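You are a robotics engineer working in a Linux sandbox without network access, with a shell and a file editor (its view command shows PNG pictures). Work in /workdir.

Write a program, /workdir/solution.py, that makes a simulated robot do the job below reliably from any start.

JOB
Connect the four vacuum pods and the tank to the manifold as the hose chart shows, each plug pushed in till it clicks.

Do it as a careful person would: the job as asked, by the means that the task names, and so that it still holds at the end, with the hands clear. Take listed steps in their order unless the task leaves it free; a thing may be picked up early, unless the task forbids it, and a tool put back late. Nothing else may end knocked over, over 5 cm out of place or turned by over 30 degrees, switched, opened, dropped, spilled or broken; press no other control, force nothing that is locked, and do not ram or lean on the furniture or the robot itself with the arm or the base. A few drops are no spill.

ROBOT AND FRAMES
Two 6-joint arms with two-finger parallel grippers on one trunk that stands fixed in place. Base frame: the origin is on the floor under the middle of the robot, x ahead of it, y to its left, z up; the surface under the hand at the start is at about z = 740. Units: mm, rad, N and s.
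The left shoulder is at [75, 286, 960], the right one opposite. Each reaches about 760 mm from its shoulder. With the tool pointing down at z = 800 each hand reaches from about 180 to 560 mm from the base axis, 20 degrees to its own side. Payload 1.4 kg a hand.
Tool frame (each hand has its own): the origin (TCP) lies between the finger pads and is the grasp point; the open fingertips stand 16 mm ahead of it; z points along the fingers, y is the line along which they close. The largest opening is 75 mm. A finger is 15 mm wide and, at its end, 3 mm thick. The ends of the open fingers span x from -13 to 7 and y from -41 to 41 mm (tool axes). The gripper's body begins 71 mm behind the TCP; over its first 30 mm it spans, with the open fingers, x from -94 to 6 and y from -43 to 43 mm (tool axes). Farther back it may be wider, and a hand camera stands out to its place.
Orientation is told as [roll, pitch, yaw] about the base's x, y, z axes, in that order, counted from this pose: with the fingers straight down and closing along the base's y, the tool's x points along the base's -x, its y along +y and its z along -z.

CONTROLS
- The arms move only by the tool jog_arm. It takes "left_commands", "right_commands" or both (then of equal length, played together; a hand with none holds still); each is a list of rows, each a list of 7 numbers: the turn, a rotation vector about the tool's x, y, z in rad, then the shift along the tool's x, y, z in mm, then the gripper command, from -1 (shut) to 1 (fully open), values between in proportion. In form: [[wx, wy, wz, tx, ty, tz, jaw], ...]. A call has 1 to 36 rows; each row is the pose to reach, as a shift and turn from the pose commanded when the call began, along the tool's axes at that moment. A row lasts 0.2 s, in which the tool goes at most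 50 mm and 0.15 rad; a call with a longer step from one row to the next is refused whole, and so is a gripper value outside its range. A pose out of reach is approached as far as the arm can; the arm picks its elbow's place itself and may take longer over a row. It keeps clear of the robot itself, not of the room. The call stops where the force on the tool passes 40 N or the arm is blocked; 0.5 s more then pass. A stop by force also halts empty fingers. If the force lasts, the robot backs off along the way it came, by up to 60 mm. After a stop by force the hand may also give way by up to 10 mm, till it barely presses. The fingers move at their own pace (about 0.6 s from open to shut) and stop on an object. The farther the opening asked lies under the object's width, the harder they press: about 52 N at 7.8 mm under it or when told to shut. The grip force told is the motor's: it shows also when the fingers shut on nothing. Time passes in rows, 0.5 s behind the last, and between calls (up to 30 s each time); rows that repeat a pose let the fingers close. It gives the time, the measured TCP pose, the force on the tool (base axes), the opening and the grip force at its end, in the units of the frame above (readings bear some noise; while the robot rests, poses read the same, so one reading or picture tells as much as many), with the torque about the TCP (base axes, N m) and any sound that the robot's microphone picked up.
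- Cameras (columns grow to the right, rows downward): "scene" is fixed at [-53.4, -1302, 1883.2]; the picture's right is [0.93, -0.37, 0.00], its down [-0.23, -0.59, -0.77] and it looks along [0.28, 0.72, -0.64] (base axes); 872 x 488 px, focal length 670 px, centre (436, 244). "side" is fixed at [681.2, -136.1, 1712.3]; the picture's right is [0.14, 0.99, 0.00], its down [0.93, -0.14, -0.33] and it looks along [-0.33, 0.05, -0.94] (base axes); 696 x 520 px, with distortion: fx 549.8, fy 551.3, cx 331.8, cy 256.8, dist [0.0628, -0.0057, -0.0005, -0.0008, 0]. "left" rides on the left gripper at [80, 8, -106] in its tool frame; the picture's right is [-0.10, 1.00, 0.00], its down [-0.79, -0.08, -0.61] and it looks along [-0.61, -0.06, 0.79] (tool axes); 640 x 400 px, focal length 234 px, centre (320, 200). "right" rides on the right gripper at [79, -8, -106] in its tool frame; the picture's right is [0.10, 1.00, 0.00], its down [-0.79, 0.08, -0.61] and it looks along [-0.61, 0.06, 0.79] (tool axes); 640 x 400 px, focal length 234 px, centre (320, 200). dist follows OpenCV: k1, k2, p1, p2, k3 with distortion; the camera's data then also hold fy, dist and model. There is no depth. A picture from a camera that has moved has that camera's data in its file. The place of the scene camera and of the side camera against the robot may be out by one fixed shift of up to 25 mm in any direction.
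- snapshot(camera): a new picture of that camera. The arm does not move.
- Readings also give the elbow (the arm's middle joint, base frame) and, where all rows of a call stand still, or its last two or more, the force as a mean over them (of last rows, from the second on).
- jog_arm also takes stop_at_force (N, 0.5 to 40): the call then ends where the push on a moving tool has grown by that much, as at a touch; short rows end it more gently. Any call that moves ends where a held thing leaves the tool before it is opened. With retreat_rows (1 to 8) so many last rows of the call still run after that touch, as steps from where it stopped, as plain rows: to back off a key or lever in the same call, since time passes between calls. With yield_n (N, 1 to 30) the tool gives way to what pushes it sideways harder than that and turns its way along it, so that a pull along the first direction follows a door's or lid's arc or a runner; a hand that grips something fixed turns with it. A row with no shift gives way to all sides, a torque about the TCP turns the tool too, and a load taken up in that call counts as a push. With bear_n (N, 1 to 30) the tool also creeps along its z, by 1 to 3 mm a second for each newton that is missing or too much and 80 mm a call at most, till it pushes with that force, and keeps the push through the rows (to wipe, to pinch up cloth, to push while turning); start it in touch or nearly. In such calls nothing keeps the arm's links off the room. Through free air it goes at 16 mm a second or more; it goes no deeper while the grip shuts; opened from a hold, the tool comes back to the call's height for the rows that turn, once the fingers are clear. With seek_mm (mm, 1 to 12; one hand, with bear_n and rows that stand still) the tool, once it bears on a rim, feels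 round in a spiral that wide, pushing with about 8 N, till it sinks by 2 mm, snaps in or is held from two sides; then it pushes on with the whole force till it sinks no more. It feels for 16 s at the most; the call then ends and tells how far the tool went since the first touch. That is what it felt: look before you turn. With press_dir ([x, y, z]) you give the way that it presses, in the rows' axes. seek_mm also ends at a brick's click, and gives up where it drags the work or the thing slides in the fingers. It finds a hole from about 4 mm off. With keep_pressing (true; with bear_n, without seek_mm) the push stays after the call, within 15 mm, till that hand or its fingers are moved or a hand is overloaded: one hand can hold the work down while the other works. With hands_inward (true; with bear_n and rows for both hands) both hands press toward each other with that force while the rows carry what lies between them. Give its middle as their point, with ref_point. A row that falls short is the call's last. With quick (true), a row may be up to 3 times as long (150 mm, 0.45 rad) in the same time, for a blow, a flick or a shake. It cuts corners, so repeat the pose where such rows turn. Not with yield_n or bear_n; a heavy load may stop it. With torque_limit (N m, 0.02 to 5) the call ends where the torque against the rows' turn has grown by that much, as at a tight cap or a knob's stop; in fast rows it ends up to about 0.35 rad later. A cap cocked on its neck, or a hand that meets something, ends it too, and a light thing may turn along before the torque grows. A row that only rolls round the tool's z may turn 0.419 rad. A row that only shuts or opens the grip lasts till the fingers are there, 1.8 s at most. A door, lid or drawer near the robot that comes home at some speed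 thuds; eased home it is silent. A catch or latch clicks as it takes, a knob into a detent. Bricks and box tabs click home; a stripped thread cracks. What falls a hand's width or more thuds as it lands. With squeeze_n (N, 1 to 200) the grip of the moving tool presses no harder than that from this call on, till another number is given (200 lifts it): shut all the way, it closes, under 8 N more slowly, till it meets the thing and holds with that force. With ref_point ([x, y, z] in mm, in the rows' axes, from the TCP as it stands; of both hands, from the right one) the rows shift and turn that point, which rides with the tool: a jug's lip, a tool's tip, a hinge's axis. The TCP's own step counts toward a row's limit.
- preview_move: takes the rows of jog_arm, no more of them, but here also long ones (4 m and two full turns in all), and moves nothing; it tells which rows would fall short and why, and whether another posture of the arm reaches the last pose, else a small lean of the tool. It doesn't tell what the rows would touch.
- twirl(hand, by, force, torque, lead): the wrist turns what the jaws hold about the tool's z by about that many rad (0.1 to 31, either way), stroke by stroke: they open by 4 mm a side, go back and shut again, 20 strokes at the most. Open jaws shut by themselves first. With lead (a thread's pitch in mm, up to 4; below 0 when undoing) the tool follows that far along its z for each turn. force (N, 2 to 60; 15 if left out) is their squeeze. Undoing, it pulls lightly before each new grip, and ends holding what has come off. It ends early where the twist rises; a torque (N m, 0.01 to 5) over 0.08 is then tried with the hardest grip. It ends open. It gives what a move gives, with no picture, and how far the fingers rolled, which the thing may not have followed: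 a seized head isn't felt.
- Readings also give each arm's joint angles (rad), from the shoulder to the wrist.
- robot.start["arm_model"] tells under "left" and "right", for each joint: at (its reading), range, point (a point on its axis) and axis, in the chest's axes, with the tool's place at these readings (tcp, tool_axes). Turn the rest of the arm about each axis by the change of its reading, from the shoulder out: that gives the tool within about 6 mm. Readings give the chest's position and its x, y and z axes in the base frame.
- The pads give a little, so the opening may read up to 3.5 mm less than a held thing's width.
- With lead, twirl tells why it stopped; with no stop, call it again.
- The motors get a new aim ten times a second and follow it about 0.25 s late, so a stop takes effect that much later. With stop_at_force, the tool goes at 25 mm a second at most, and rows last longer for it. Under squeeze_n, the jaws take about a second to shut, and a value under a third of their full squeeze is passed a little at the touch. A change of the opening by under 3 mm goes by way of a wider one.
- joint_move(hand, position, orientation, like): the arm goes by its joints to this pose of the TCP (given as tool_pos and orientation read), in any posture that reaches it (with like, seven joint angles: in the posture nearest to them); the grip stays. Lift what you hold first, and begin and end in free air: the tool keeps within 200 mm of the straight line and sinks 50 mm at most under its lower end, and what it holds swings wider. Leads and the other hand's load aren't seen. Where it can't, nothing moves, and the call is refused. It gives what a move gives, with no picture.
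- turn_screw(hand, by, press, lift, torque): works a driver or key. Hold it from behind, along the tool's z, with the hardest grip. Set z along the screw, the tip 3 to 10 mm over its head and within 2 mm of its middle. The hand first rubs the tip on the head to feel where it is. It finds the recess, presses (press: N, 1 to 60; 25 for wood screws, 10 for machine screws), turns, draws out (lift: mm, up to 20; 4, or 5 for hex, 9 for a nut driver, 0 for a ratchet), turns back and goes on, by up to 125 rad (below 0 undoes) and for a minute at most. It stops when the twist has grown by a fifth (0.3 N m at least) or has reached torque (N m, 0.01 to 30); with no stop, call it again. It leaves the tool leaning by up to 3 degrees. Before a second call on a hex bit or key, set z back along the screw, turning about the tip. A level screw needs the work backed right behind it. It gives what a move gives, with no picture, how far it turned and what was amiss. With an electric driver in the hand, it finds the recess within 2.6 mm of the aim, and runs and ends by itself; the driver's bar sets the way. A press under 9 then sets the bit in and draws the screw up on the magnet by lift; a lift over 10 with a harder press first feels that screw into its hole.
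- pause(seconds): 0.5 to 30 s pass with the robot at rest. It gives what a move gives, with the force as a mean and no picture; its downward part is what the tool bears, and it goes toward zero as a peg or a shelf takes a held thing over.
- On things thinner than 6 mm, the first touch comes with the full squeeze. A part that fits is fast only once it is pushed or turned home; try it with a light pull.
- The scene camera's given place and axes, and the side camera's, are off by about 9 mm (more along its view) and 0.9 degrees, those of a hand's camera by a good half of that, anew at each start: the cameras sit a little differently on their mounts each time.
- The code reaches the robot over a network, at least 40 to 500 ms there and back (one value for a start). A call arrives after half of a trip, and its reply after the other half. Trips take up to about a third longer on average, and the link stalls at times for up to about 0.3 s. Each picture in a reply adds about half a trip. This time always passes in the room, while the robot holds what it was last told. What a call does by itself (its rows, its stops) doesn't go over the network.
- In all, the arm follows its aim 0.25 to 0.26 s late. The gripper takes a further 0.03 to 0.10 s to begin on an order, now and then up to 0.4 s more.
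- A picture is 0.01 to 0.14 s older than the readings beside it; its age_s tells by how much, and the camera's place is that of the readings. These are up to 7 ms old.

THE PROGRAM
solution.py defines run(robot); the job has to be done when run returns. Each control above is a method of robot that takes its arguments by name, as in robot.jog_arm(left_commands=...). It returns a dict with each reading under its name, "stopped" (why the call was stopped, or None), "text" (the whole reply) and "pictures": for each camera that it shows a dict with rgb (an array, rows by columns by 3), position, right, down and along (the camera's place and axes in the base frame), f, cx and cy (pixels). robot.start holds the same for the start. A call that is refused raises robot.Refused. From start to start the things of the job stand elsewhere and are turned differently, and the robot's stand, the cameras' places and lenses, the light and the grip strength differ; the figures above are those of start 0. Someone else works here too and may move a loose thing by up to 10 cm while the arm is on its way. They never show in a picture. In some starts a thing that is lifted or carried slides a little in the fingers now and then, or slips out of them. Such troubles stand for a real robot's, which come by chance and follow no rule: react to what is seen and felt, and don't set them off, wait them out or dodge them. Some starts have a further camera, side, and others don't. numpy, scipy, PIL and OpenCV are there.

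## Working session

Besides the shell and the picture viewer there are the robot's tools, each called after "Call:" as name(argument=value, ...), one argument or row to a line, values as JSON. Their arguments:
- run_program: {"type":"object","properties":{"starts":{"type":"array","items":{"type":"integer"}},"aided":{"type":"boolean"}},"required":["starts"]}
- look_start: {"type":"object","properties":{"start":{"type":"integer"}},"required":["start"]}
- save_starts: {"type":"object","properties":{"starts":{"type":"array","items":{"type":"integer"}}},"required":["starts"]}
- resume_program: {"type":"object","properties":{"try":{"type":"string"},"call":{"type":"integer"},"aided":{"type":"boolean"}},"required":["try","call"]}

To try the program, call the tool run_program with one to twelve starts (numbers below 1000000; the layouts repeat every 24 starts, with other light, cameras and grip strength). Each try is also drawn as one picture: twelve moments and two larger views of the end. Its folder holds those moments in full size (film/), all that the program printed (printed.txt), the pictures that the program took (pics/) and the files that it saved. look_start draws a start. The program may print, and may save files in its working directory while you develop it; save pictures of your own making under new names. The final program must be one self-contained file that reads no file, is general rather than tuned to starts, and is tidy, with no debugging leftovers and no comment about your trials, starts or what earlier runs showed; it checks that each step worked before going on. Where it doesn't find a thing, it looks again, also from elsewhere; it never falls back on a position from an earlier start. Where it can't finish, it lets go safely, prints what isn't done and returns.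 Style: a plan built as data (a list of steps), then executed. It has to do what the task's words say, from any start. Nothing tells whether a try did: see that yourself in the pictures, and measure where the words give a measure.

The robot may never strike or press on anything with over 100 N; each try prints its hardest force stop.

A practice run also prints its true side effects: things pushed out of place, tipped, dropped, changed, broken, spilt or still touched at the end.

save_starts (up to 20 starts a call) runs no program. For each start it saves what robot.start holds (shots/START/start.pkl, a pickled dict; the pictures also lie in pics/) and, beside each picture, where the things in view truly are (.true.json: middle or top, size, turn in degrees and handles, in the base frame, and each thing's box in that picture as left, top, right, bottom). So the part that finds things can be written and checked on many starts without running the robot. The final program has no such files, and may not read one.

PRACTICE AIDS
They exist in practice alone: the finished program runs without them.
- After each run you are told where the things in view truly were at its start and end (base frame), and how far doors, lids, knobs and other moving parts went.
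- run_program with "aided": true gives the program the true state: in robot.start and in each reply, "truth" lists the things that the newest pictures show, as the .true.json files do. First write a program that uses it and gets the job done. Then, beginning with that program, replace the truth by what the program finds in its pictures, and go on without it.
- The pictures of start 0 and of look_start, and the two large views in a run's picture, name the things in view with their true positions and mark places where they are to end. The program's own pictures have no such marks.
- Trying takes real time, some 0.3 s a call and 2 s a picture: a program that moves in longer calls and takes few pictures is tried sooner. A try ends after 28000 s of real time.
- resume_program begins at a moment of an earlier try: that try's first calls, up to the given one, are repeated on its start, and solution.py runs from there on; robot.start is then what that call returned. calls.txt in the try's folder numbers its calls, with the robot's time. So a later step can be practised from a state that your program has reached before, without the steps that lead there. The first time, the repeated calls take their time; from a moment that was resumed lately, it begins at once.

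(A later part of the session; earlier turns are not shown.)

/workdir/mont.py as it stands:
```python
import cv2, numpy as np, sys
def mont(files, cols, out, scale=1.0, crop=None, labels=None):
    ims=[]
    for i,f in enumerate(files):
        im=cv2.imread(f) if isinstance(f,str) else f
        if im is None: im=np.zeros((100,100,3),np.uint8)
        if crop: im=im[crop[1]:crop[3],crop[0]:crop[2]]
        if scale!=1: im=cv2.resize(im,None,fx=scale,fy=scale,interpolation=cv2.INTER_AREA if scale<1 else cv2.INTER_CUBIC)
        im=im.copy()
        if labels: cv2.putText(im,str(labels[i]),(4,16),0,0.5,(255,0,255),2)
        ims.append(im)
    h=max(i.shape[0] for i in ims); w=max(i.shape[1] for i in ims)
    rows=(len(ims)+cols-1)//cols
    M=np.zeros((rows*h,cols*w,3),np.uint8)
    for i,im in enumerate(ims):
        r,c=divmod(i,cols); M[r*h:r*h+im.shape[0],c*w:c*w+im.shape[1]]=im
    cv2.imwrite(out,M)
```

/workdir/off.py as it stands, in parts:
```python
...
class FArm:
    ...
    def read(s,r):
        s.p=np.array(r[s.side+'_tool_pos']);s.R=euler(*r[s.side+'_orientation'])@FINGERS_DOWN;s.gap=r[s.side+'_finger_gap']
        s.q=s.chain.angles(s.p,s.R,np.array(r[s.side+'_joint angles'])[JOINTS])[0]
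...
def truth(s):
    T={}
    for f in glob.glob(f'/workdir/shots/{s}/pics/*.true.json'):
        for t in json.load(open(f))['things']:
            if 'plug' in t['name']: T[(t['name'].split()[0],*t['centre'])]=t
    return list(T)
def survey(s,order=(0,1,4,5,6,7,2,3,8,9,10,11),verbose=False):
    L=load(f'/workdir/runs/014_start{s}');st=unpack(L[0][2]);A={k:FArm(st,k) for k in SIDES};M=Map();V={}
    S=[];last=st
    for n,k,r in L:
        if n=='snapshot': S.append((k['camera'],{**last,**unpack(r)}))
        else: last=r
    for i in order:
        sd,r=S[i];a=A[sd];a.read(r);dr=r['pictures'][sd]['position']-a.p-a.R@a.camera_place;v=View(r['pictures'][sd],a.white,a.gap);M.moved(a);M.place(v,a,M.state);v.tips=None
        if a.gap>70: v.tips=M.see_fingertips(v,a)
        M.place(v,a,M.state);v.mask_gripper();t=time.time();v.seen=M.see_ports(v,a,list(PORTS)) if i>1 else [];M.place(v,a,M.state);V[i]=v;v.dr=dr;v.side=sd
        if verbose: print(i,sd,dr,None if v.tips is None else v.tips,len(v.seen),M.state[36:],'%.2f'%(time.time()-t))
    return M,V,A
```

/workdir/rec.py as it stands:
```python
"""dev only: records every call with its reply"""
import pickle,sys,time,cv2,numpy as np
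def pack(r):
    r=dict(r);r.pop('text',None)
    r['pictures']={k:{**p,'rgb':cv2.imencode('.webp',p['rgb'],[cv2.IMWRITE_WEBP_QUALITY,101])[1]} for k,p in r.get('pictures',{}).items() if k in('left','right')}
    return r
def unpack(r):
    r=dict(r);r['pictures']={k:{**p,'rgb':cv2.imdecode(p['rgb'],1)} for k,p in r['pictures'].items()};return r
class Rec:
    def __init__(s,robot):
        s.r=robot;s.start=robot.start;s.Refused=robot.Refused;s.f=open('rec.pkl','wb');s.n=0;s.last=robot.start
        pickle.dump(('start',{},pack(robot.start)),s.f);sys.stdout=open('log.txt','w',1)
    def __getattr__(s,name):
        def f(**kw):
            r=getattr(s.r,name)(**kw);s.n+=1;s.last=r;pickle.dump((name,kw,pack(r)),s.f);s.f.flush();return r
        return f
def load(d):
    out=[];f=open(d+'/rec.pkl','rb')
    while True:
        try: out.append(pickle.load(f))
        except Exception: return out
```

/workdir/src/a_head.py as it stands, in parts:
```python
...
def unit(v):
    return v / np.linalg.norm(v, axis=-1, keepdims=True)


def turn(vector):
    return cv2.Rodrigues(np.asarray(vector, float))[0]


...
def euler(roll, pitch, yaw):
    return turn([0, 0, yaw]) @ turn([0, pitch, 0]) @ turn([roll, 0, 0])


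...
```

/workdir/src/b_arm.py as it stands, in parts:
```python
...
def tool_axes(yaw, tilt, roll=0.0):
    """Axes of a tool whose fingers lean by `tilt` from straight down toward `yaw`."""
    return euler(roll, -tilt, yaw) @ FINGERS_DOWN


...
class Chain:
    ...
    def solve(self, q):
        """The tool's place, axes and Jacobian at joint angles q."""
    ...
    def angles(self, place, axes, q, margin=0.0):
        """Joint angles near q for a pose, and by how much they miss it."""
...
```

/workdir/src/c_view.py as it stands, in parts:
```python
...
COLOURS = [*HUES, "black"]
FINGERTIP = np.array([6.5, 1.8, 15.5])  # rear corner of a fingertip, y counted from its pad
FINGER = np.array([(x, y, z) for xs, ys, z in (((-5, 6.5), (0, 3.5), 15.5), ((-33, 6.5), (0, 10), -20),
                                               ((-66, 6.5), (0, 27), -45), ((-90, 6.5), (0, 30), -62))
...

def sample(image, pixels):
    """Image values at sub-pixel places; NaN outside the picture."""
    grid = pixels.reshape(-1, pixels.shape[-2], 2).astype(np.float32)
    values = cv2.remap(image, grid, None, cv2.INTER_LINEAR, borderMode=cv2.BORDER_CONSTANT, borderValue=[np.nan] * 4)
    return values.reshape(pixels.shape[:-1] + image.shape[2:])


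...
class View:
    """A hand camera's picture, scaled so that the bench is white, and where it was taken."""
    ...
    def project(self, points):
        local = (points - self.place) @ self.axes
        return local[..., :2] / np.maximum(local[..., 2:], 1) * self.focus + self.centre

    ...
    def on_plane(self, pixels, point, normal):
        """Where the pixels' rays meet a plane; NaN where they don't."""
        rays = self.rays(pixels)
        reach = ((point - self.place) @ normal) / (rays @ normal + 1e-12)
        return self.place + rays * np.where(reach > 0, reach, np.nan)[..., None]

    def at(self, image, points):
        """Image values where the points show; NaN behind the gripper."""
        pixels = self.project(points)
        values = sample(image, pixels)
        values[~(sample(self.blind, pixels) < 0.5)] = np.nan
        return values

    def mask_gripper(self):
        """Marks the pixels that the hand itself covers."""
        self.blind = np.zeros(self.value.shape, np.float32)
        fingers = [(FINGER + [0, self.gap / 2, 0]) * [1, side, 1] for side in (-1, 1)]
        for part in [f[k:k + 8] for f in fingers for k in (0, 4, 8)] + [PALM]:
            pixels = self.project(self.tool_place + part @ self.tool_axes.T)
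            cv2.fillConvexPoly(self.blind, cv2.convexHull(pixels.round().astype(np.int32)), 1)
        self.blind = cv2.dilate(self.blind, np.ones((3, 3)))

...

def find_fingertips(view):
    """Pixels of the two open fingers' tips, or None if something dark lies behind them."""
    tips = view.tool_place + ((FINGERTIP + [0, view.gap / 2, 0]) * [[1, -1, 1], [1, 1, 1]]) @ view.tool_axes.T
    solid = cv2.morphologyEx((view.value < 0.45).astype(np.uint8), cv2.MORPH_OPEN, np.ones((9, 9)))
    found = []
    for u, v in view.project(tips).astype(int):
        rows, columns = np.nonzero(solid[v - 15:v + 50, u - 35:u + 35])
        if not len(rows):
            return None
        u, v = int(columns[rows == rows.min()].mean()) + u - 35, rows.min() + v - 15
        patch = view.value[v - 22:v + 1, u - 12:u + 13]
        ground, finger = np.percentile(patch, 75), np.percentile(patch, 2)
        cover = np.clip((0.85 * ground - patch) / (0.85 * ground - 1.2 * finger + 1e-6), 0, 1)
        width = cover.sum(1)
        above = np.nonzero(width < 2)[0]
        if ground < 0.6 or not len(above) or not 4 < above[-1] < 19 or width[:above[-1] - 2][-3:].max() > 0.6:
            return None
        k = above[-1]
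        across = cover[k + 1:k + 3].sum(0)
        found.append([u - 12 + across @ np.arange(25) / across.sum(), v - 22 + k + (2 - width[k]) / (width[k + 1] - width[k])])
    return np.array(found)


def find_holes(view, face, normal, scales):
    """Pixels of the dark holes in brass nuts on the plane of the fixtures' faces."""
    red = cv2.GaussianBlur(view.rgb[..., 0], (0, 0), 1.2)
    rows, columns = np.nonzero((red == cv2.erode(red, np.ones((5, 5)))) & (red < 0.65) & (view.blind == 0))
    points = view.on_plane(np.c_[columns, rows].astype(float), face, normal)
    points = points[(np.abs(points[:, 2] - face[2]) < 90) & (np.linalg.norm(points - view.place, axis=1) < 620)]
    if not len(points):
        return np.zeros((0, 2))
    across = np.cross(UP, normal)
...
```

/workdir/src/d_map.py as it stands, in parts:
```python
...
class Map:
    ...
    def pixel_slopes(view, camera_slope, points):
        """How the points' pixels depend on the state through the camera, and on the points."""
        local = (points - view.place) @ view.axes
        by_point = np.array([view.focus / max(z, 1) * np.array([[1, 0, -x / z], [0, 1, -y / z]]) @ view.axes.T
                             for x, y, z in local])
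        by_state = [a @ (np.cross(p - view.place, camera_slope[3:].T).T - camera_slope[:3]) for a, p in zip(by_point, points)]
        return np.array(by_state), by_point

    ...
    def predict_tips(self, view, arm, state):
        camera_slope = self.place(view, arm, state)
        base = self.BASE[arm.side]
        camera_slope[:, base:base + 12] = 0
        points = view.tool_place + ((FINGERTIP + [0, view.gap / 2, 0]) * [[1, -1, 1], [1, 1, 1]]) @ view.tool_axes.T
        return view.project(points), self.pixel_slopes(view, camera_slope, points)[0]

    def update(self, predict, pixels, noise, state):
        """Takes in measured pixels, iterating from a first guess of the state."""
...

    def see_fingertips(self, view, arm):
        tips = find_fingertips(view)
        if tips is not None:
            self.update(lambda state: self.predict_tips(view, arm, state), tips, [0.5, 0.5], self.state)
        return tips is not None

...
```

View /workdir/v/a.png

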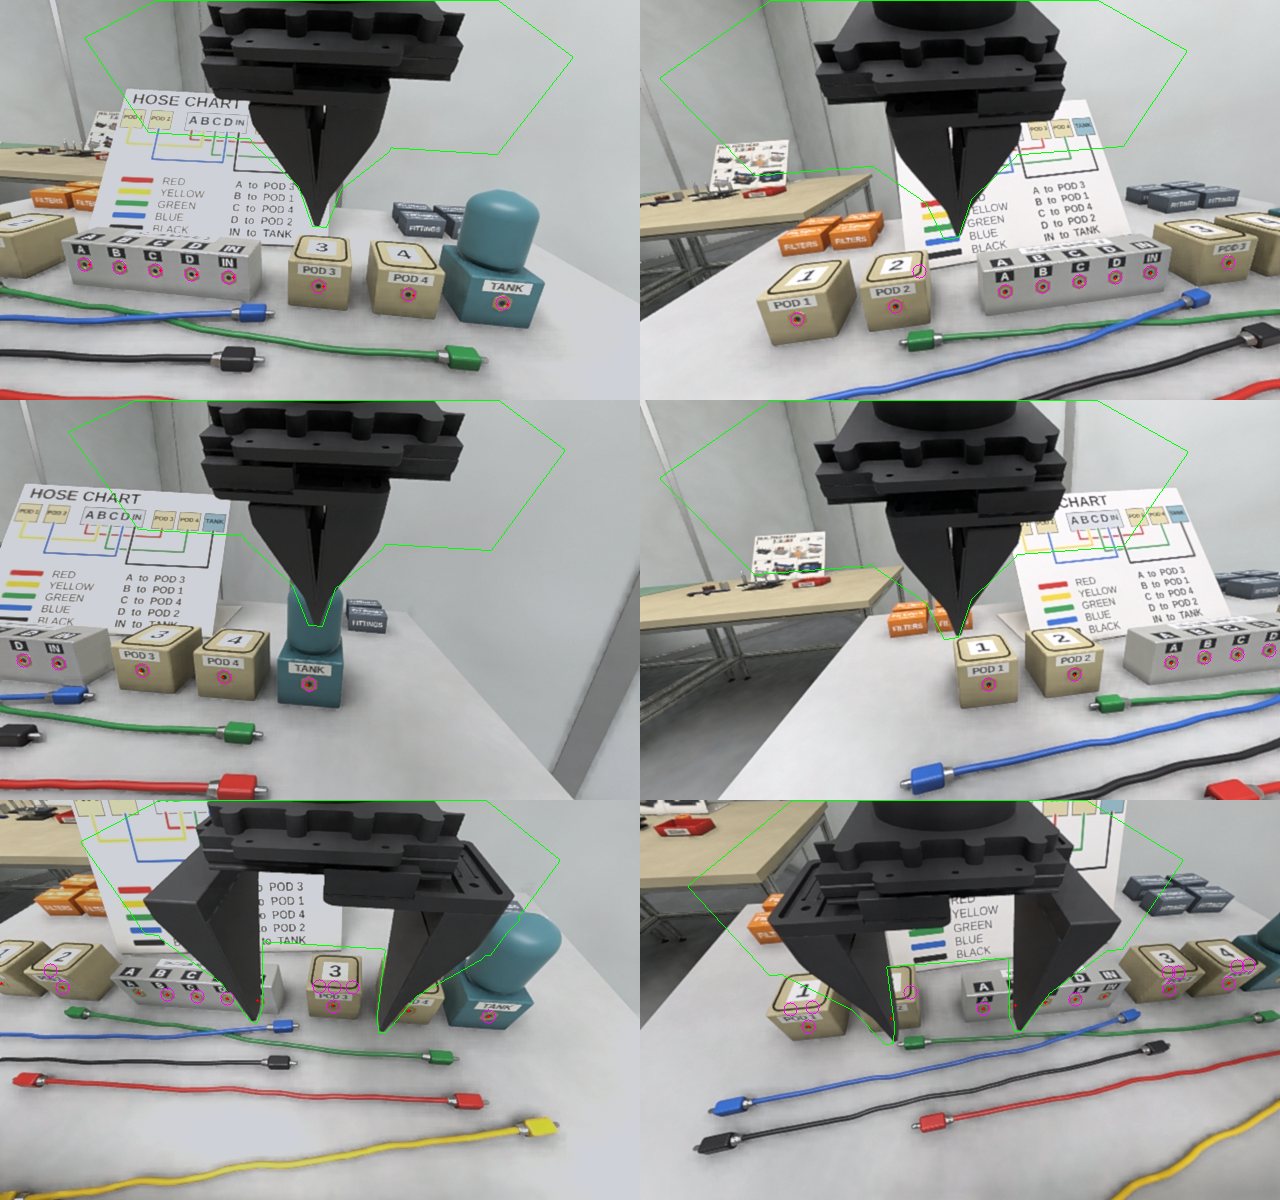

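```bash
cd /workdir && python3 - <<'E'
s=open('src/c_view.py').read()
a=s.index('def find_fingertips');b=s.index('def find_holes')
s=s[:a]+'''def find_fingertips(views):
    """Pixels of the open fingers' tips, from pictures in which only the background differs."""
    view, value = views[-1], np.max([np.minimum(view.value, 0.9) for view in views], axis=0)
    solid = cv2.morphologyEx((value < 0.5).astype(np.uint8), cv2.MORPH_OPEN, np.ones((9, 9)))
    found = []
    for u, v in view.project(view.fingertips()).astype(int):
        rows, columns = np.nonzero(solid[v - 25:v + 50, u - 35:u + 35])
        if not len(rows):
            return None
        u, v = int(columns[rows == rows.min()].mean()) + u - 35, rows.min() + v - 25
        patch = value[v - 22:v + 1, u - 14:u + 15]
        ground, finger = 0.85 * np.percentile(patch, 70), 1.2 * np.percentile(patch, 2)
        cover = np.clip((ground - patch) / max(ground - finger, 0.1), 0, 1)
        width = cover.sum(1)
        above = np.nonzero(width < 2)[0]
        if not len(above) or above[-1] > 19:
            return None
        k = above[-1]
        across = cover[k + 1:k + 3].sum(0)
        found.append([u - 14 + across @ np.arange(29) / across.sum(), v - 22 + k + (2 - width[k]) / (width[k + 1] - width[k])])
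    return np.array(found)


'''+s[b:]
s=s.replace('''    def mask_gripper(self):''','''    def fingertips(self):
        return self.tool_place + ((FINGERTIP + [0, self.gap / 2, 0]) * [[1, -1, 1], [1, 1, 1]]) @ self.tool_axes.T

    def mask_gripper(self):''')
a=s.index('FINGER = ');b=s.index('def sample')
s=s[:a]+'''FINGER = np.array([(x, y, z) for xs, ys, z in (((-5, 6.5), (0, 3.5), 15.5), ((-33, 6.5), (0, 12), -20),
                                               ((-66, 6.5), (0, 24), -45), ((-90, 6.5), (0, 30), -68))
                   for x in xs for y in ys], float)
PALM = np.array([(x, y, z) for x in (-94, 8) for y in (-62, 62) for z in (-68, -125)], float)


'''+s[b:]
open('src/c_view.py','w').write(s)
s=open('src/d_map.py').read()
s=s.replace("points = view.tool_place + ((FINGERTIP + [0, view.gap / 2, 0]) * [[1, -1, 1], [1, 1, 1]]) @ view.tool_axes.T\n        return view.project(points), self.pixel_slopes(view, camera_slope, points)[0]","return view.project(view.fingertips()), self.pixel_slopes(view, camera_slope, view.fingertips())[0]")
s=s.replace('''    def see_fingertips(self, view, arm):
        tips = find_fingertips(view)
        if tips is not None:
            self.update(lambda state: self.predict_tips(view, arm, state), tips, [0.5, 0.5], self.state)''','''    def see_fingertips(self, views, arm):
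        """Finds how the camera sits against the fingers."""
        self.place(views[-1], arm, self.state)
        tips = find_fingertips(views)
        if tips is not None:
            self.update(lambda state: self.predict_tips(views[-1], arm, state), tips, [0.35, 0.35], self.state)''')
open('src/d_map.py','w').write(s)
s=open('off.py').read()
s=s.replace("    for i in order:","""    for sd,a in A.items():
        vs=[View(r['pictures'][sd],a.white,r[sd+'_finger_gap']) for d,r in [(sd,st)]+S if d==sd and r[sd+'_finger_gap']>70];a.ok=M.see_fingertips(vs,a);a.tips=find_fingertips(vs)
    for i in order:""").replace("        if a.gap>70: v.tips=M.see_fingertips(v,a)\n","").replace("order=(0,1,4,5,6,7,2,3,8,9,10,11)","order=(4,5,6,7,2,3,0,1,8,9,10,11)").replace(" if i>1 else []","")
s=s.replace("a.read(r);dr=r['pictures'][sd]['position']-a.p-a.R@a.camera_place;","a.read(r);dr=r['pictures'][sd]['position']-a.p-a.R@a.camera_place;a.q=a.chain.angles(a.p+dr,a.R,a.q)[0];")
open('off.py','w').write(s)
E
cat > src/e_plug.py <<'E'
# ---------------------------------------------------------------- plugs

PLUG = np.array([14.0, 7.5, 7.5])  # half sizes of a plug's body; its x points along the pin
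PIN_TIP = 24.0
ROUNDING = 2.0
LYING = TABLE + PLUG[2]
CORNERS = np.array([(x, y, z) for x in (-1, 1) for y in (-1, 1) for z in (-1, 1)]) * (PLUG - ROUNDING)


class Plug(namedtuple("Plug", "colour place axes fit")):
    """A plug's pose, and the part of its outline that the pictures bear out."""

    @property
    def yaw(self):
        return np.arctan2(self.axes[1, 0], self.axes[0, 0])


def outline(eye, place, axes):
    """Points along a plug's outline as seen from the eye, and the outward normals there."""
    corners, sight = place + CORNERS @ axes.T, unit(place - eye)
    across = unit(np.cross(sight, [0.3, 0.5, 0.8]))
    local = (corners - eye) @ np.array([across, np.cross(sight, across), sight]).T
    hull = corners[cv2.convexHull((1000 * local[:, :2] / local[:, 2:]).astype(np.float32), returnPoints=False).ravel()]
    points, normals = [], []
    for a, b in zip(hull, np.roll(hull, -1, axis=0)):
        normal = np.cross(unit(a - eye), b - a)
        count = int(np.linalg.norm(normal) / 1.2) + 1
        normal = unit(normal + 1e-9) * np.sign(normal @ (a - place))
        points.append(a + np.outer((np.arange(count) + 0.5) / count, b - a) + ROUNDING * normal)
        normals.append(np.tile(normal, (count, 1)))
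    return np.vstack(points), np.vstack(normals)


def edge_offsets(view, colour, points, normals, span):
    """How far outward the colour's edge lies from each outline point, and whether it shows."""
    steps = np.linspace(-span, span, 25)
    share = view.at(view.share(colour), points[:, None] + normals[:, None] * steps[:, None])
    crossing = (share[:, :-1] >= 0.5) & (share[:, 1:] < 0.5)
    rows = np.arange(len(points))
    nearest = np.argmin(np.where(crossing, np.abs(steps[:-1] + steps[1:]), np.inf), axis=1)
    found = crossing[rows, nearest]
    inner, outer = share[rows, nearest], share[rows, nearest + 1]
    offsets = steps[nearest] + (steps[1] - steps[0]) * (inner - 0.5) / np.where(found, inner - outer, 1)
    return np.where(found, offsets, 0), found, np.isfinite(share[:, 12])


def fit_plug(views, guess, spread, spans=(7, 6, 4, 3, 2.5, 2, 2, 2)):
    """Fits a plug's outline to the views, as placed for the last of them.

    `spread` tells how far the guess may be out: shift and turn in the guess's own axes.
    Further unknowns are the blur's widening of the outline and a shift of each earlier view.
    """
    weights = np.r_[spread, 0.3, [1.0] * 3 * (len(views) - 1)] ** -2.0
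    unknown = np.zeros(len(weights))
    for span in spans:
        place, axes = guess.place + guess.axes @ unknown[:3], guess.axes @ turn(unknown[3:6])
        normal, gradient, agreed, shown = np.diag(weights), -weights * unknown, 0, 0
        for k, view in enumerate(reversed(views)):
            shift = slice(4 + 3 * k, 7 + 3 * k)
            centre = place + (unknown[shift] if k else 0)
            pixel = np.linalg.norm(centre - view.place) / view.focus
            points, normals = outline(view.place, centre, axes)
            offsets, found, visible = edge_offsets(view, guess.colour, points + normals * pixel * unknown[6], normals, span)
            slopes = np.zeros((len(points), len(unknown)))
            slopes[:, :3], slopes[:, 3:6] = normals @ guess.axes, np.cross(points - centre, normals) @ guess.axes
            slopes[:, 6] = pixel
            if k:
                slopes[:, shift] = normals
            trust = found / (1 + (offsets / (span / 5)) ** 2) / (span / 3 * max(pixel, 0.7)) ** 2
            normal += slopes.T @ (slopes * trust[:, None])
            gradient += slopes.T @ (trust * offsets)
            agreed += np.sum(found & (np.abs(offsets) < max(0.8, 0.8 * pixel)))
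            shown += max(visible.sum(), 20)
        unknown += np.linalg.solve(normal, gradient)
    return Plug(guess.colour, guess.place + guess.axes @ unknown[:3], guess.axes @ turn(unknown[3:6]), agreed / shown)


def follow_hose(view, colour, start, yaw, length, step=8.0):
    """The likeliest course of a hose from a point on, and how much of it shows."""
    bends = np.array([-0.22, -0.08, 0, 0.08, 0.22])
    paths, yaws, scores = start[None, None], np.array([yaw]), np.zeros(1)
    for _ in range(int(length / step)):
        yaws, scores = (yaws[:, None] + bends).ravel(), (scores[:, None] - 3 * bends ** 2).ravel()
        paths = np.repeat(paths, len(bends), axis=0)
        ends = paths[:, -1] + step * np.c_[np.cos(yaws), np.sin(yaws), 0 * yaws]
        sides = np.c_[-np.sin(yaws), np.cos(yaws), 0 * yaws][:, None] * np.array([-2.0, 0, 2.0])[:, None]
        scores = scores + np.nan_to_num(view.at(view.share(colour), ends[:, None] + sides), nan=0.3).mean(1)
        best = np.argsort(-scores)[:60]
        paths, yaws, scores = np.concatenate([paths, ends[:, None]], axis=1)[best], yaws[best], scores[best]
    return paths[0], scores[0] / (paths.shape[1] - 1)


def hose_behind(view, plug, length):
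    start = plug.place - (PLUG[0] + 7) * plug.axes[:, 0] - 2 * UP
    return follow_hose(view, plug.colour, start, plug.yaw + np.pi, length)


def spot_plugs(view, colour, level, wanted):
    """The plugs of a colour that lie at a level, at places for which `wanted` holds."""
    share = view.share(colour)
    depth = cv2.distanceTransform(((share > 0.5) & (view.blind == 0)).astype(np.uint8), cv2.DIST_L2, 5)
    rows, columns = np.nonzero((depth == cv2.dilate(depth, np.ones((7, 7)))) & (depth > 2.4))
    places = view.on_plane(np.c_[columns, rows].astype(float), level * UP, UP)
    radii = depth[rows, columns] * ((places - view.place) @ view.axes[:, 2]) / view.focus
    tried, plugs = [], []
    for k in np.argsort(-depth[rows, columns]):
        place = places[k]
        if not 5.3 < radii[k] < 17 or np.linalg.norm(place - view.place) > 520 or not wanted(place):
            continue
        if any(np.linalg.norm(place - other) < 16 for other in tried):
            continue
        tried.append(place)

        def contrast(axes):
            points, normals = outline(view.place, place, axes)
            return np.mean(np.nan_to_num(view.at(share, points - 2 * normals) - view.at(share, points + 2 * normals)))

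        axes = max((euler(0, 0, yaw) for yaw in np.arange(12) * np.pi / 12), key=contrast)
        plug = fit_plug([view], Plug(colour, place, axes, 0), [30, 30, 2, 0.25, 0.1, 1])
        ends = [plug, plug._replace(axes=plug.axes @ euler(0, 0, np.pi))]
        hoses = [hose_behind(view, end, 40)[1] for end in ends]
        if plug.fit > 0.55 and max(hoses) > 0.35 and abs(hoses[0] - hoses[1]) > 0.15:
            plugs.append(ends[np.argmax(hoses)])
    return plugs


E
cat > t2.py <<'E'
from off import *
for s in range(12):
    t=time.time();M,V,A=survey(s);T=truth(s);t1=time.time();E={};fp=[]
    for i in(0,1,8,9,10,11):
        v=V[i]
        for c in COLOURS:
            for p in spot_plugs(v,c,LYING,lambda P:140<P[0]<M.state[36]+5):
                d=[(np.linalg.norm(p.place-t[1:]),t) for t in T if t[0]==c];d,t_=min(d)
                if d<25:
                    o=[t for t in T if t[0]==c and t!=t_];ok=not o or np.sign(p.axes[1,0])==np.sign(t_[2]-o[0][2])
                    E.setdefault(t_,[]).append(np.r_[p.place-t_[1:],p.fit,ok])
                else: fp.append((i,c,p.place.round(),round(p.fit,2)))
    e=np.vstack(list(E.values()))
    print(s,'row',M.state[36:38].round(),np.degrees(M.state[38]).round(1),'mount',M.state[12:15].round(1),M.state[30:33].round(1),'seen',[len(V[i].seen) for i in V],'n',len(e),'err',e[:,:3].mean(0).round(1),e[:,:3].std(0).round(1),'fit %.2f'%e[:,3].min(),'dir',int((e[:,4]==0).sum()),'miss',[t for t in T if t not in E],fp,'%.1f %.1f'%(t1-t,time.time()-t1))
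E
python3 t2.py
```

```text
0 row [510. -70.] 0.7 mount [ 2.5 -0.9 -0.9] [ 4.9 -3.4 -1.8] seen [10, 8, 8, 5, 0, 5, 5, 5, 4, 3, 5, 5] n 23 err [-10.1   2.1   0.1] [3.1 3.  0.4] fit 0.57 dir 0 miss [('green', 439.0, -422.0, 747.0), ('blue', 489.0, -280.0, 747.0)] [(1, 'black', array([159.,  73., 747.]), np.float64(0.68)), (8, 'black', array([ 204., -240.,  748.]), np.float64(0.56)), (8, 'black', array([ 205., -278.,  748.]), np.float64(0.62)), (8, 'black', array([ 205., -300.,  748.]), np.float64(0.68)), (10, 'black', array([203., -72., 747.]), np.float64(0.65)), (10, 'black', array([203., -94., 748.]), np.float64(0.62)), (10, 'black', array([ 204., -137.,  748.]), np.float64(0.71)), (10, 'black', array([ 204., -158.,  748.]), np.float64(0.85))] 1.8 2.8
1 row [421. -23.] 0.5 mount [ 8.7  0.1 -2.1] [-2.5 -2.4 16.8] seen [8, 7, 6, 3, 0, 0, 6, 7, 5, 3, 8, 7] n 31 err [ 1.3  1.1 -0.2] [2.2 4.2 1.3] fit 0.55 dir 0 miss [] [(8, 'black', array([ 403., -659.,  748.]), np.float64(0.59))] 2.3 2.7
2 row [513.  97.] 3.0 mount [-2.2  2.5  2.6] [2.3 1.8 1.8] seen [9, 8, 6, 8, 0, 4, 6, 5, 5, 5, 6, 5] n 23 err [-3.  13.5  0.2] [13.4  3.9  0.2] fit 0.66 dir 0 miss [('blue', 412.0, 383.0, 747.0)] [(1, 'blue', array([391., 397., 747.]), np.float64(0.7)), (1, 'black', array([ 150., -135.,  747.]), np.float64(0.75)), (1, 'black', array([ 150., -120.,  748.]), np.float64(0.81)), (1, 'black', array([207.,  44., 748.]), np.float64(0.59)), (1, 'black', array([ 149., -102.,  748.]), np.float64(0.79)), (8, 'black', array([ 287., -583.,  747.]), np.float64(0.76)), (8, 'black', array([ 316., -550.,  747.]), np.float64(0.67)), (8, 'black', array([ 428., -546.,  747.]), np.float64(0.73)), (8, 'black', array([ 425., -542.,  747.]), np.float64(0.68)), (9, 'blue', array([389., 397., 747.]), np.float64(0.94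)), (11, 'blue', array([389., 397., 747.]), np.float64(0.78))] 1.7 3.1
3 row [422.  25.] -0.2 mount [ 0.3 -1.3 -0.4] [-0.6 -0.5 -4.5] seen [8, 8, 5, 6, 0, 0, 2, 4, 2, 2, 5, 5] n 28 err [2.3 0.1 0.2] [1.5 4.3 0.4] fit 0.56 dir 0 miss [] [(10, 'yellow', array([191.,  80., 748.]), np.float64(0.82))] 1.4 2.2
4 row [472. -72.] 0.0 mount [-0.2 -6.1 -1.8] [ 3.6 -1.6 -6.2] seen [10, 8, 8, 6, 0, 0, 6, 6, 4, 4, 7, 5] n 27 err [3.  2.1 0.3] [0.4 2.5 0.2] fit 0.63 dir 0 miss [('yellow', 225.0, -484.0, 747.0), ('green', 428.0, -333.0, 747.0)] [(0, 'yellow', array([ 226., -398.,  747.]), np.float64(0.82)), (0, 'black', array([180., 120., 748.]), np.float64(0.74)), (8, 'yellow', array([ 229., -356.,  747.]), np.float64(0.88)), (10, 'yellow', array([ 232., -264.,  748.]), np.float64(0.85))] 1.7 2.9
5 row [518.  17.] -1.2 mount [ 8.2 -6.  -4.6] [ 0.9 -1.   0.5] seen [9, 9, 7, 7, 0, 0, 4, 4, 6, 5, 4, 4] n 25 err [-2.6 -5.6 -0.2] [6.3 1.8 0.7] fit 0.67 dir 0 miss [('green', 478.0, 212.0, 747.0)] [(8, 'black', array([ 420., -633.,  748.]), np.float64(0.68)), (8, 'black', array([ 407., -617.,  748.]), np.float64(0.75)), (9, 'black', array([216., 256., 747.]), np.float64(0.69))] 1.6 2.4
6 row [518. -28.] -0.4 mount [ 11.3  -2.4 -11.4] [ 6.7  1.4 -5.6] seen [10, 9, 7, 6, 1, 0, 4, 3, 2, 4, 5, 3] n 25 err [-1.6 -2.2  0.2] [1.8 1.8 0.2] fit 0.60 dir 0 miss [('green', 492.0, 245.0, 747.0), ('green', 475.0, -278.0, 747.0)] [(11, 'black', array([212., 144., 747.]), np.float64(0.68))] 1.5 2.1
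7 row [459.  27.] 0.2 mount [-0.1 -5.9  6.4] [ 3.6  6.5 -3.4] seen [9, 8, 7, 7, 0, 0, 7, 5, 6, 5, 5, 5] n 35 err [-9.9  1.8  0.3] [1.1 3.9 0.2] fit 0.57 dir 0 miss [] [(8, 'black', array([ 407., -624.,  748.]), np.float64(0.68)), (8, 'black', array([ 396., -610.,  748.]), np.float64(0.73))] 1.7 2.6
8 row [461.  77.] 0.3 mount [ 3.7 -3.5 -2.1] [-0.5 -2.8  0.2] seen [9, 9, 7, 7, 0, 0, 4, 7, 3, 7, 5, 5] n 29 err [-8.5  1.6  0.3] [1.2 1.4 0.2] fit 0.64 dir 0 miss [] [] 1.7 2.0
9 row [510. -16.] 1.2 mount [2.  0.6 0. ] [ 8.8  1.1 -3.1] seen [10, 8, 8, 6, 0, 1, 5, 4, 6, 5, 6, 4] n 31 err [-10.    5.7   0.3] [5.2 1.9 0.2] fit 0.65 dir 0 miss [] [(10, 'black', array([ 206., -158.,  748.]), np.float64(0.88))] 1.8 2.3
10 row [517.  26.] 0.0 mount [-0.5 -2.7 -1.9] [10.   3.2 -1.8] seen [10, 9, 7, 7, 0, 0, 2, 4, 4, 4, 4, 5] n 22 err [-3.1 -0.2  0.2] [1.1 3.1 0.2] fit 0.58 dir 0 miss [('green', 507.0, 329.0, 747.0), ('green', 480.0, -194.0, 747.0), ('blue', 475.0, 266.0, 747.0)] [(8, 'black', array([ 426., -615.,  748.]), np.float64(0.75))] 1.4 2.1
11 row [471.  14.] -1.8 mount [ 2.5 -2.7 -0.5] [ 4.8  1.9 -5.5] seen [9, 9, 7, 6, 0, 0, 5, 6, 4, 6, 5, 6] n 28 err [ 1.  -6.1  0.3] [8.5 3.4 0.2] fit 0.59 dir 0 miss [('green', 432.0, -277.0, 747.0)] [] 1.7 2.3
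```

```bash
cd /workdir; ls; wc src/*
```

```text
__pycache__
arm1.py
devlib.py
mont.py
off.py
old
pics
rec.py
runs
shots
solution.py
src
start0
t1.py
t2.py
v
vis0.py
   39   111   840 src/a_head.py
   67   372  3049 src/b_arm.py
  145   942  7530 src/c_view.py
  164   995  8143 src/d_map.py
  126   885  6751 src/e_plug.py
  541  3305 26313 total
```

```bash
cd /workdir; cat src/a_head.py src/b_arm.py src/c_view.py
```

```text
"""Connects the vacuum pods and the tank to the manifold as the hose chart shows.

Units are mm, rad and N, in the robot's base frame unless a name says otherwise.
"""
from collections import namedtuple

import cv2
import numpy as np
from scipy.spatial.transform import Rotation

SIDES = {"right": -1, "left": 1}
UP = np.array([0.0, 0.0, 1.0])
TABLE = 740.0


def unit(v):
    return v / np.linalg.norm(v, axis=-1, keepdims=True)


def turn(vector):
    return cv2.Rodrigues(np.asarray(vector, float))[0]


def turn_of(matrix):
    return cv2.Rodrigues(np.ascontiguousarray(matrix))[0].ravel()


def euler(roll, pitch, yaw):
    return turn([0, 0, yaw]) @ turn([0, pitch, 0]) @ turn([roll, 0, 0])


def wrap(angle):
    return (angle + np.pi) % (2 * np.pi) - np.pi


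def heading(yaw):
    return np.array([np.cos(yaw), np.sin(yaw), 0.0])


# ---------------------------------------------------------------- arms

JOINTS = [0, 1, 3, 4, 5, 6]
FINGERS_DOWN = np.diag([-1.0, 1.0, -1.0])
PLAY = np.array([0.8, 4, 2, 10, 8, 8]) * 1e-3  # dead band of each joint's friction
GIVE = np.array([4, 4, 4, 85, 85, 85]) * 1e-3  # rad per N m that each joint yields


def tool_axes(yaw, tilt, roll=0.0):
    """Axes of a tool whose fingers lean by `tilt` from straight down toward `yaw`."""
    return euler(roll, -tilt, yaw) @ FINGERS_DOWN


def tool_angles(axes):
    roll, pitch, yaw = Rotation.from_matrix(axes @ FINGERS_DOWN).as_euler("xyz")
    return np.array([yaw, -pitch, roll])


class Chain:
    """Forward and inverse kinematics of one arm."""

    def __init__(self, start, side):
        model = start["arm_model"][side]
        chest, origin = np.array(start["chest axes"]).T, np.array(start["chest position"])
        self.at = np.array(model["at"])[JOINTS]
        self.low, self.high = np.array(model["range"])[JOINTS].T
        self.points = np.array(model["point"])[JOINTS] @ chest.T + origin
        self.axes = unit(np.array(model["axis"])[JOINTS] @ chest.T)
        self.tcp = chest @ model["tcp"] + origin
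        self.tool = Rotation.from_matrix(chest @ np.array(model["tool_axes"]).T).as_matrix()

    def solve(self, q):
        """The tool's place, axes and Jacobian at joint angles q."""
        rot, shift, axes, points = np.eye(3), np.zeros(3), [], []
        for axis, point, angle in zip(self.axes, self.points, q - self.at):
            axes.append(rot @ axis)
            points.append(rot @ point + shift)
            rot = rot @ turn(axis * angle)
            shift = points[-1] - rot @ point
        place, axes = rot @ self.tcp + shift, np.array(axes)
        return place, rot @ self.tool, np.vstack([np.cross(axes, place - points).T, axes.T])

    def pose(self, q):
        return self.solve(q)[:2]

    def angles(self, place, axes, q, margin=0.0):
        """Joint angles near q for a pose, and by how much they miss it."""
        scale = np.repeat([1.0, 200.0], 3)
        for _ in range(30):
            here, here_axes, jacobian = self.solve(q)
            error = scale * np.r_[place - here, turn_of(axes @ here_axes.T)]
            if np.abs(error).max() < 0.01:
                break
            jacobian = jacobian * scale[:, None]
            step = np.linalg.solve(jacobian.T @ jacobian + 25 * np.eye(6), jacobian.T @ error)
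            q = np.clip(q + step * min(1, 0.4 / np.abs(step).max()), self.low + margin, self.high - margin)
        return q, np.linalg.norm(error)

    def reaches(self, place, axes):
        """Whether the pose lies well inside the arm's range, elbow up."""
        wrist = place - 200 * axes[:, 2] - self.points[0]
        swing = np.arctan2(wrist[1], wrist[0])
        guess = np.array([swing, 0.5, 1.8, 0.6, 1.57, np.clip(swing - tool_angles(axes)[0], -2, 2)])
        q, miss = self.angles(place, axes, guess, margin=np.array([0.1, 0.1, 0.3, 0.06, 0.2, 0.1]))
        return miss < 1 and q[0] > -1.75 and q[0] < 1.75


# ---------------------------------------------------------------- pictures

HUES = {"red": 2, "yellow": 50, "green": 133, "blue": 219}
COLOURS = [*HUES, "black"]
FINGERTIP = np.array([6.5, 1.8, 15.5])  # rear corner of a fingertip, y counted from its pad
FINGER = np.array([(x, y, z) for xs, ys, z in (((-5, 6.5), (0, 3.5), 15.5), ((-33, 6.5), (0, 12), -20),
                                               ((-66, 6.5), (0, 24), -45), ((-90, 6.5), (0, 30), -68))
                   for x in xs for y in ys], float)
PALM = np.array([(x, y, z) for x in (-94, 8) for y in (-62, 62) for z in (-68, -125)], float)


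def sample(image, pixels):
    """Image values at sub-pixel places; NaN outside the picture."""
    grid = pixels.reshape(-1, pixels.shape[-2], 2).astype(np.float32)
    values = cv2.remap(image, grid, None, cv2.INTER_LINEAR, borderMode=cv2.BORDER_CONSTANT, borderValue=[np.nan] * 4)
    return values.reshape(pixels.shape[:-1] + image.shape[2:])


def bench_white(rgb):
    """The colour of the bare bench in a picture that looks down on it."""
    pixels = rgb[:160:3, ::3].reshape(-1, 3).astype(np.float32)
    return np.median(pixels[pixels.min(1) >= np.median(pixels.min(1))], axis=0)


class View:
    """A hand camera's picture, scaled so that the bench is white, and where it was taken."""

    def __init__(self, picture, white, gap):
        self.rgb = picture["rgb"].astype(np.float32) / white
        self.hue, self.saturation, self.value = cv2.split(cv2.cvtColor(self.rgb, cv2.COLOR_RGB2HSV))
        self.chroma = self.saturation * self.value
        self.focus = picture["f"]
        self.centre = np.array([picture["cx"], picture["cy"]]) - 0.5
        self.gap = gap
        self.place = self.axes = self.tool_place = self.tool_axes = self.blind = None
        self.shares = {}

    def project(self, points):
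        local = (points - self.place) @ self.axes
        return local[..., :2] / np.maximum(local[..., 2:], 1) * self.focus + self.centre

    def rays(self, pixels):
        flat = (pixels - self.centre) / self.focus
        return np.concatenate([flat, np.ones_like(flat[..., :1])], -1) @ self.axes.T

    def on_plane(self, pixels, point, normal):
        """Where the pixels' rays meet a plane; NaN where they don't."""
        rays = self.rays(pixels)
        reach = ((point - self.place) @ normal) / (rays @ normal + 1e-12)
        return self.place + rays * np.where(reach > 0, reach, np.nan)[..., None]

    def at(self, image, points):
        """Image values where the points show; NaN behind the gripper."""
        pixels = self.project(points)
        values = sample(image, pixels)
        values[~(sample(self.blind, pixels) < 0.5)] = np.nan
        return values

    def fingertips(self):
        return self.tool_place + ((FINGERTIP + [0, self.gap / 2, 0]) * [[1, -1, 1], [1, 1, 1]]) @ self.tool_axes.T

    def mask_gripper(self):
        """Marks the pixels that the hand itself covers."""
        self.blind = np.zeros(self.value.shape, np.float32)
        fingers = [(FINGER + [0, self.gap / 2, 0]) * [1, side, 1] for side in (-1, 1)]
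        for part in [f[k:k + 8] for f in fingers for k in (0, 4, 8)] + [PALM]:
            pixels = self.project(self.tool_place + part @ self.tool_axes.T)
            cv2.fillConvexPoly(self.blind, cv2.convexHull(pixels.round().astype(np.int32)), 1)
        self.blind = cv2.dilate(self.blind, np.ones((3, 3)))

    def has_hue(self, colour):
        return np.abs((self.hue - HUES[colour] + 180) % 360 - 180) < 18

    def share(self, colour):
        """How much of each pixel a thing of this hose colour fills, from 0 to 1."""
        if colour not in self.shares:
            if colour == "black":
                share = np.clip((0.75 - self.value) / 0.4, 0, 1) * (self.chroma < 0.1)
            else:
                chroma = self.chroma * self.has_hue(colour)
                full = cv2.dilate(chroma * (self.saturation > (0.42 if colour == "green" else 0.52)), np.ones((5, 5)))
                share = np.clip(chroma / np.maximum(full, 0.01), 0, 1) * (full > 0.12)
            self.shares[colour] = share.astype(np.float32)
        return self.shares[colour]


def find_fingertips(views):
    """Pixels of the open fingers' tips, from pictures in which only the background differs."""
    view, value = views[-1], np.max([np.minimum(view.value, 0.9) for view in views], axis=0)
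    solid = cv2.morphologyEx((value < 0.5).astype(np.uint8), cv2.MORPH_OPEN, np.ones((9, 9)))
    found = []
    for u, v in view.project(view.fingertips()).astype(int):
        rows, columns = np.nonzero(solid[v - 25:v + 50, u - 35:u + 35])
        if not len(rows):
            return None
        u, v = int(columns[rows == rows.min()].mean()) + u - 35, rows.min() + v - 25
        patch = value[v - 22:v + 1, u - 14:u + 15]
        ground, finger = 0.85 * np.percentile(patch, 70), 1.2 * np.percentile(patch, 2)
        cover = np.clip((ground - patch) / max(ground - finger, 0.1), 0, 1)
        width = cover.sum(1)
        above = np.nonzero(width < 2)[0]
        if not len(above) or above[-1] > 19:
            return None
        k = above[-1]
        across = cover[k + 1:k + 3].sum(0)
        found.append([u - 14 + across @ np.arange(29) / across.sum(), v - 22 + k + (2 - width[k]) / (width[k + 1] - width[k])])
    return np.array(found)


def find_holes(view, face, normal, scales):
    """Pixels of the dark holes in brass nuts on the plane of the fixtures' faces."""
    red = cv2.GaussianBlur(view.rgb[..., 0], (0, 0), 1.2)
    rows, columns = np.nonzero((red == cv2.erode(red, np.ones((5, 5)))) & (red < 0.65) & (view.blind == 0))
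    points = view.on_plane(np.c_[columns, rows].astype(float), face, normal)
    points = points[(np.abs(points[:, 2] - face[2]) < 90) & (np.linalg.norm(points - view.place, axis=1) < 620)]
    if not len(points):
        return np.zeros((0, 2))
    across = np.cross(UP, normal)
    angles = np.arange(12) * np.pi / 6
    circle = np.outer(np.cos(angles), across) + np.outer(np.sin(angles), UP)
    disc = np.vstack([radius * circle for radius in np.arange(0.5, 5.6, 0.5)])
    area = np.linalg.norm(disc, axis=1)
    holes = []
    for scale in scales:
        near = points[np.nanmin(np.nan_to_num(view.at(red, points[:, None] + 7 * scale * circle)), axis=1)
                      > sample(red, view.project(points)[None])[0]]
        for _ in range(5 if len(near) else 0):
            level = view.at(red, near[:, None] + scale * disc)
            weight = np.nan_to_num(np.clip(np.percentile(level, 55, axis=1)[:, None] - level, 0, None)) * area + 1e-9
            near = near + scale * (weight @ disc) / weight.sum(1)[:, None]
        if not len(near):
            continue
        ring = np.nan_to_num(view.at(view.rgb, near[:, None] + 7 * scale * circle))
        core = np.nan_to_num(view.at(view.rgb, near[:, None] + 1.2 * scale * circle), nan=1).mean(1)
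        brass = (ring[..., 0] - ring[..., 2]) / np.maximum(ring[..., 0], 0.2)
        golden = np.abs(np.median(ring[..., 1] / np.maximum(ring[..., 0], 0.01), axis=1) - 0.82) < 0.13
        score = np.minimum(np.percentile(brass, 15, axis=1), 1 - core[:, 0] / np.maximum(np.percentile(ring[..., 0], 15, axis=1), 0.1))
        holes += [(s, p) for s, p in zip(score[golden], view.project(near[golden])) if s > 0.2]
    kept = []
    for _, pixel in sorted(holes, key=lambda hole: -hole[0]):
        if all(np.linalg.norm(pixel - other) > 6 for other in kept):
            kept.append(pixel)
    return np.array(kept).reshape(-1, 2)
```

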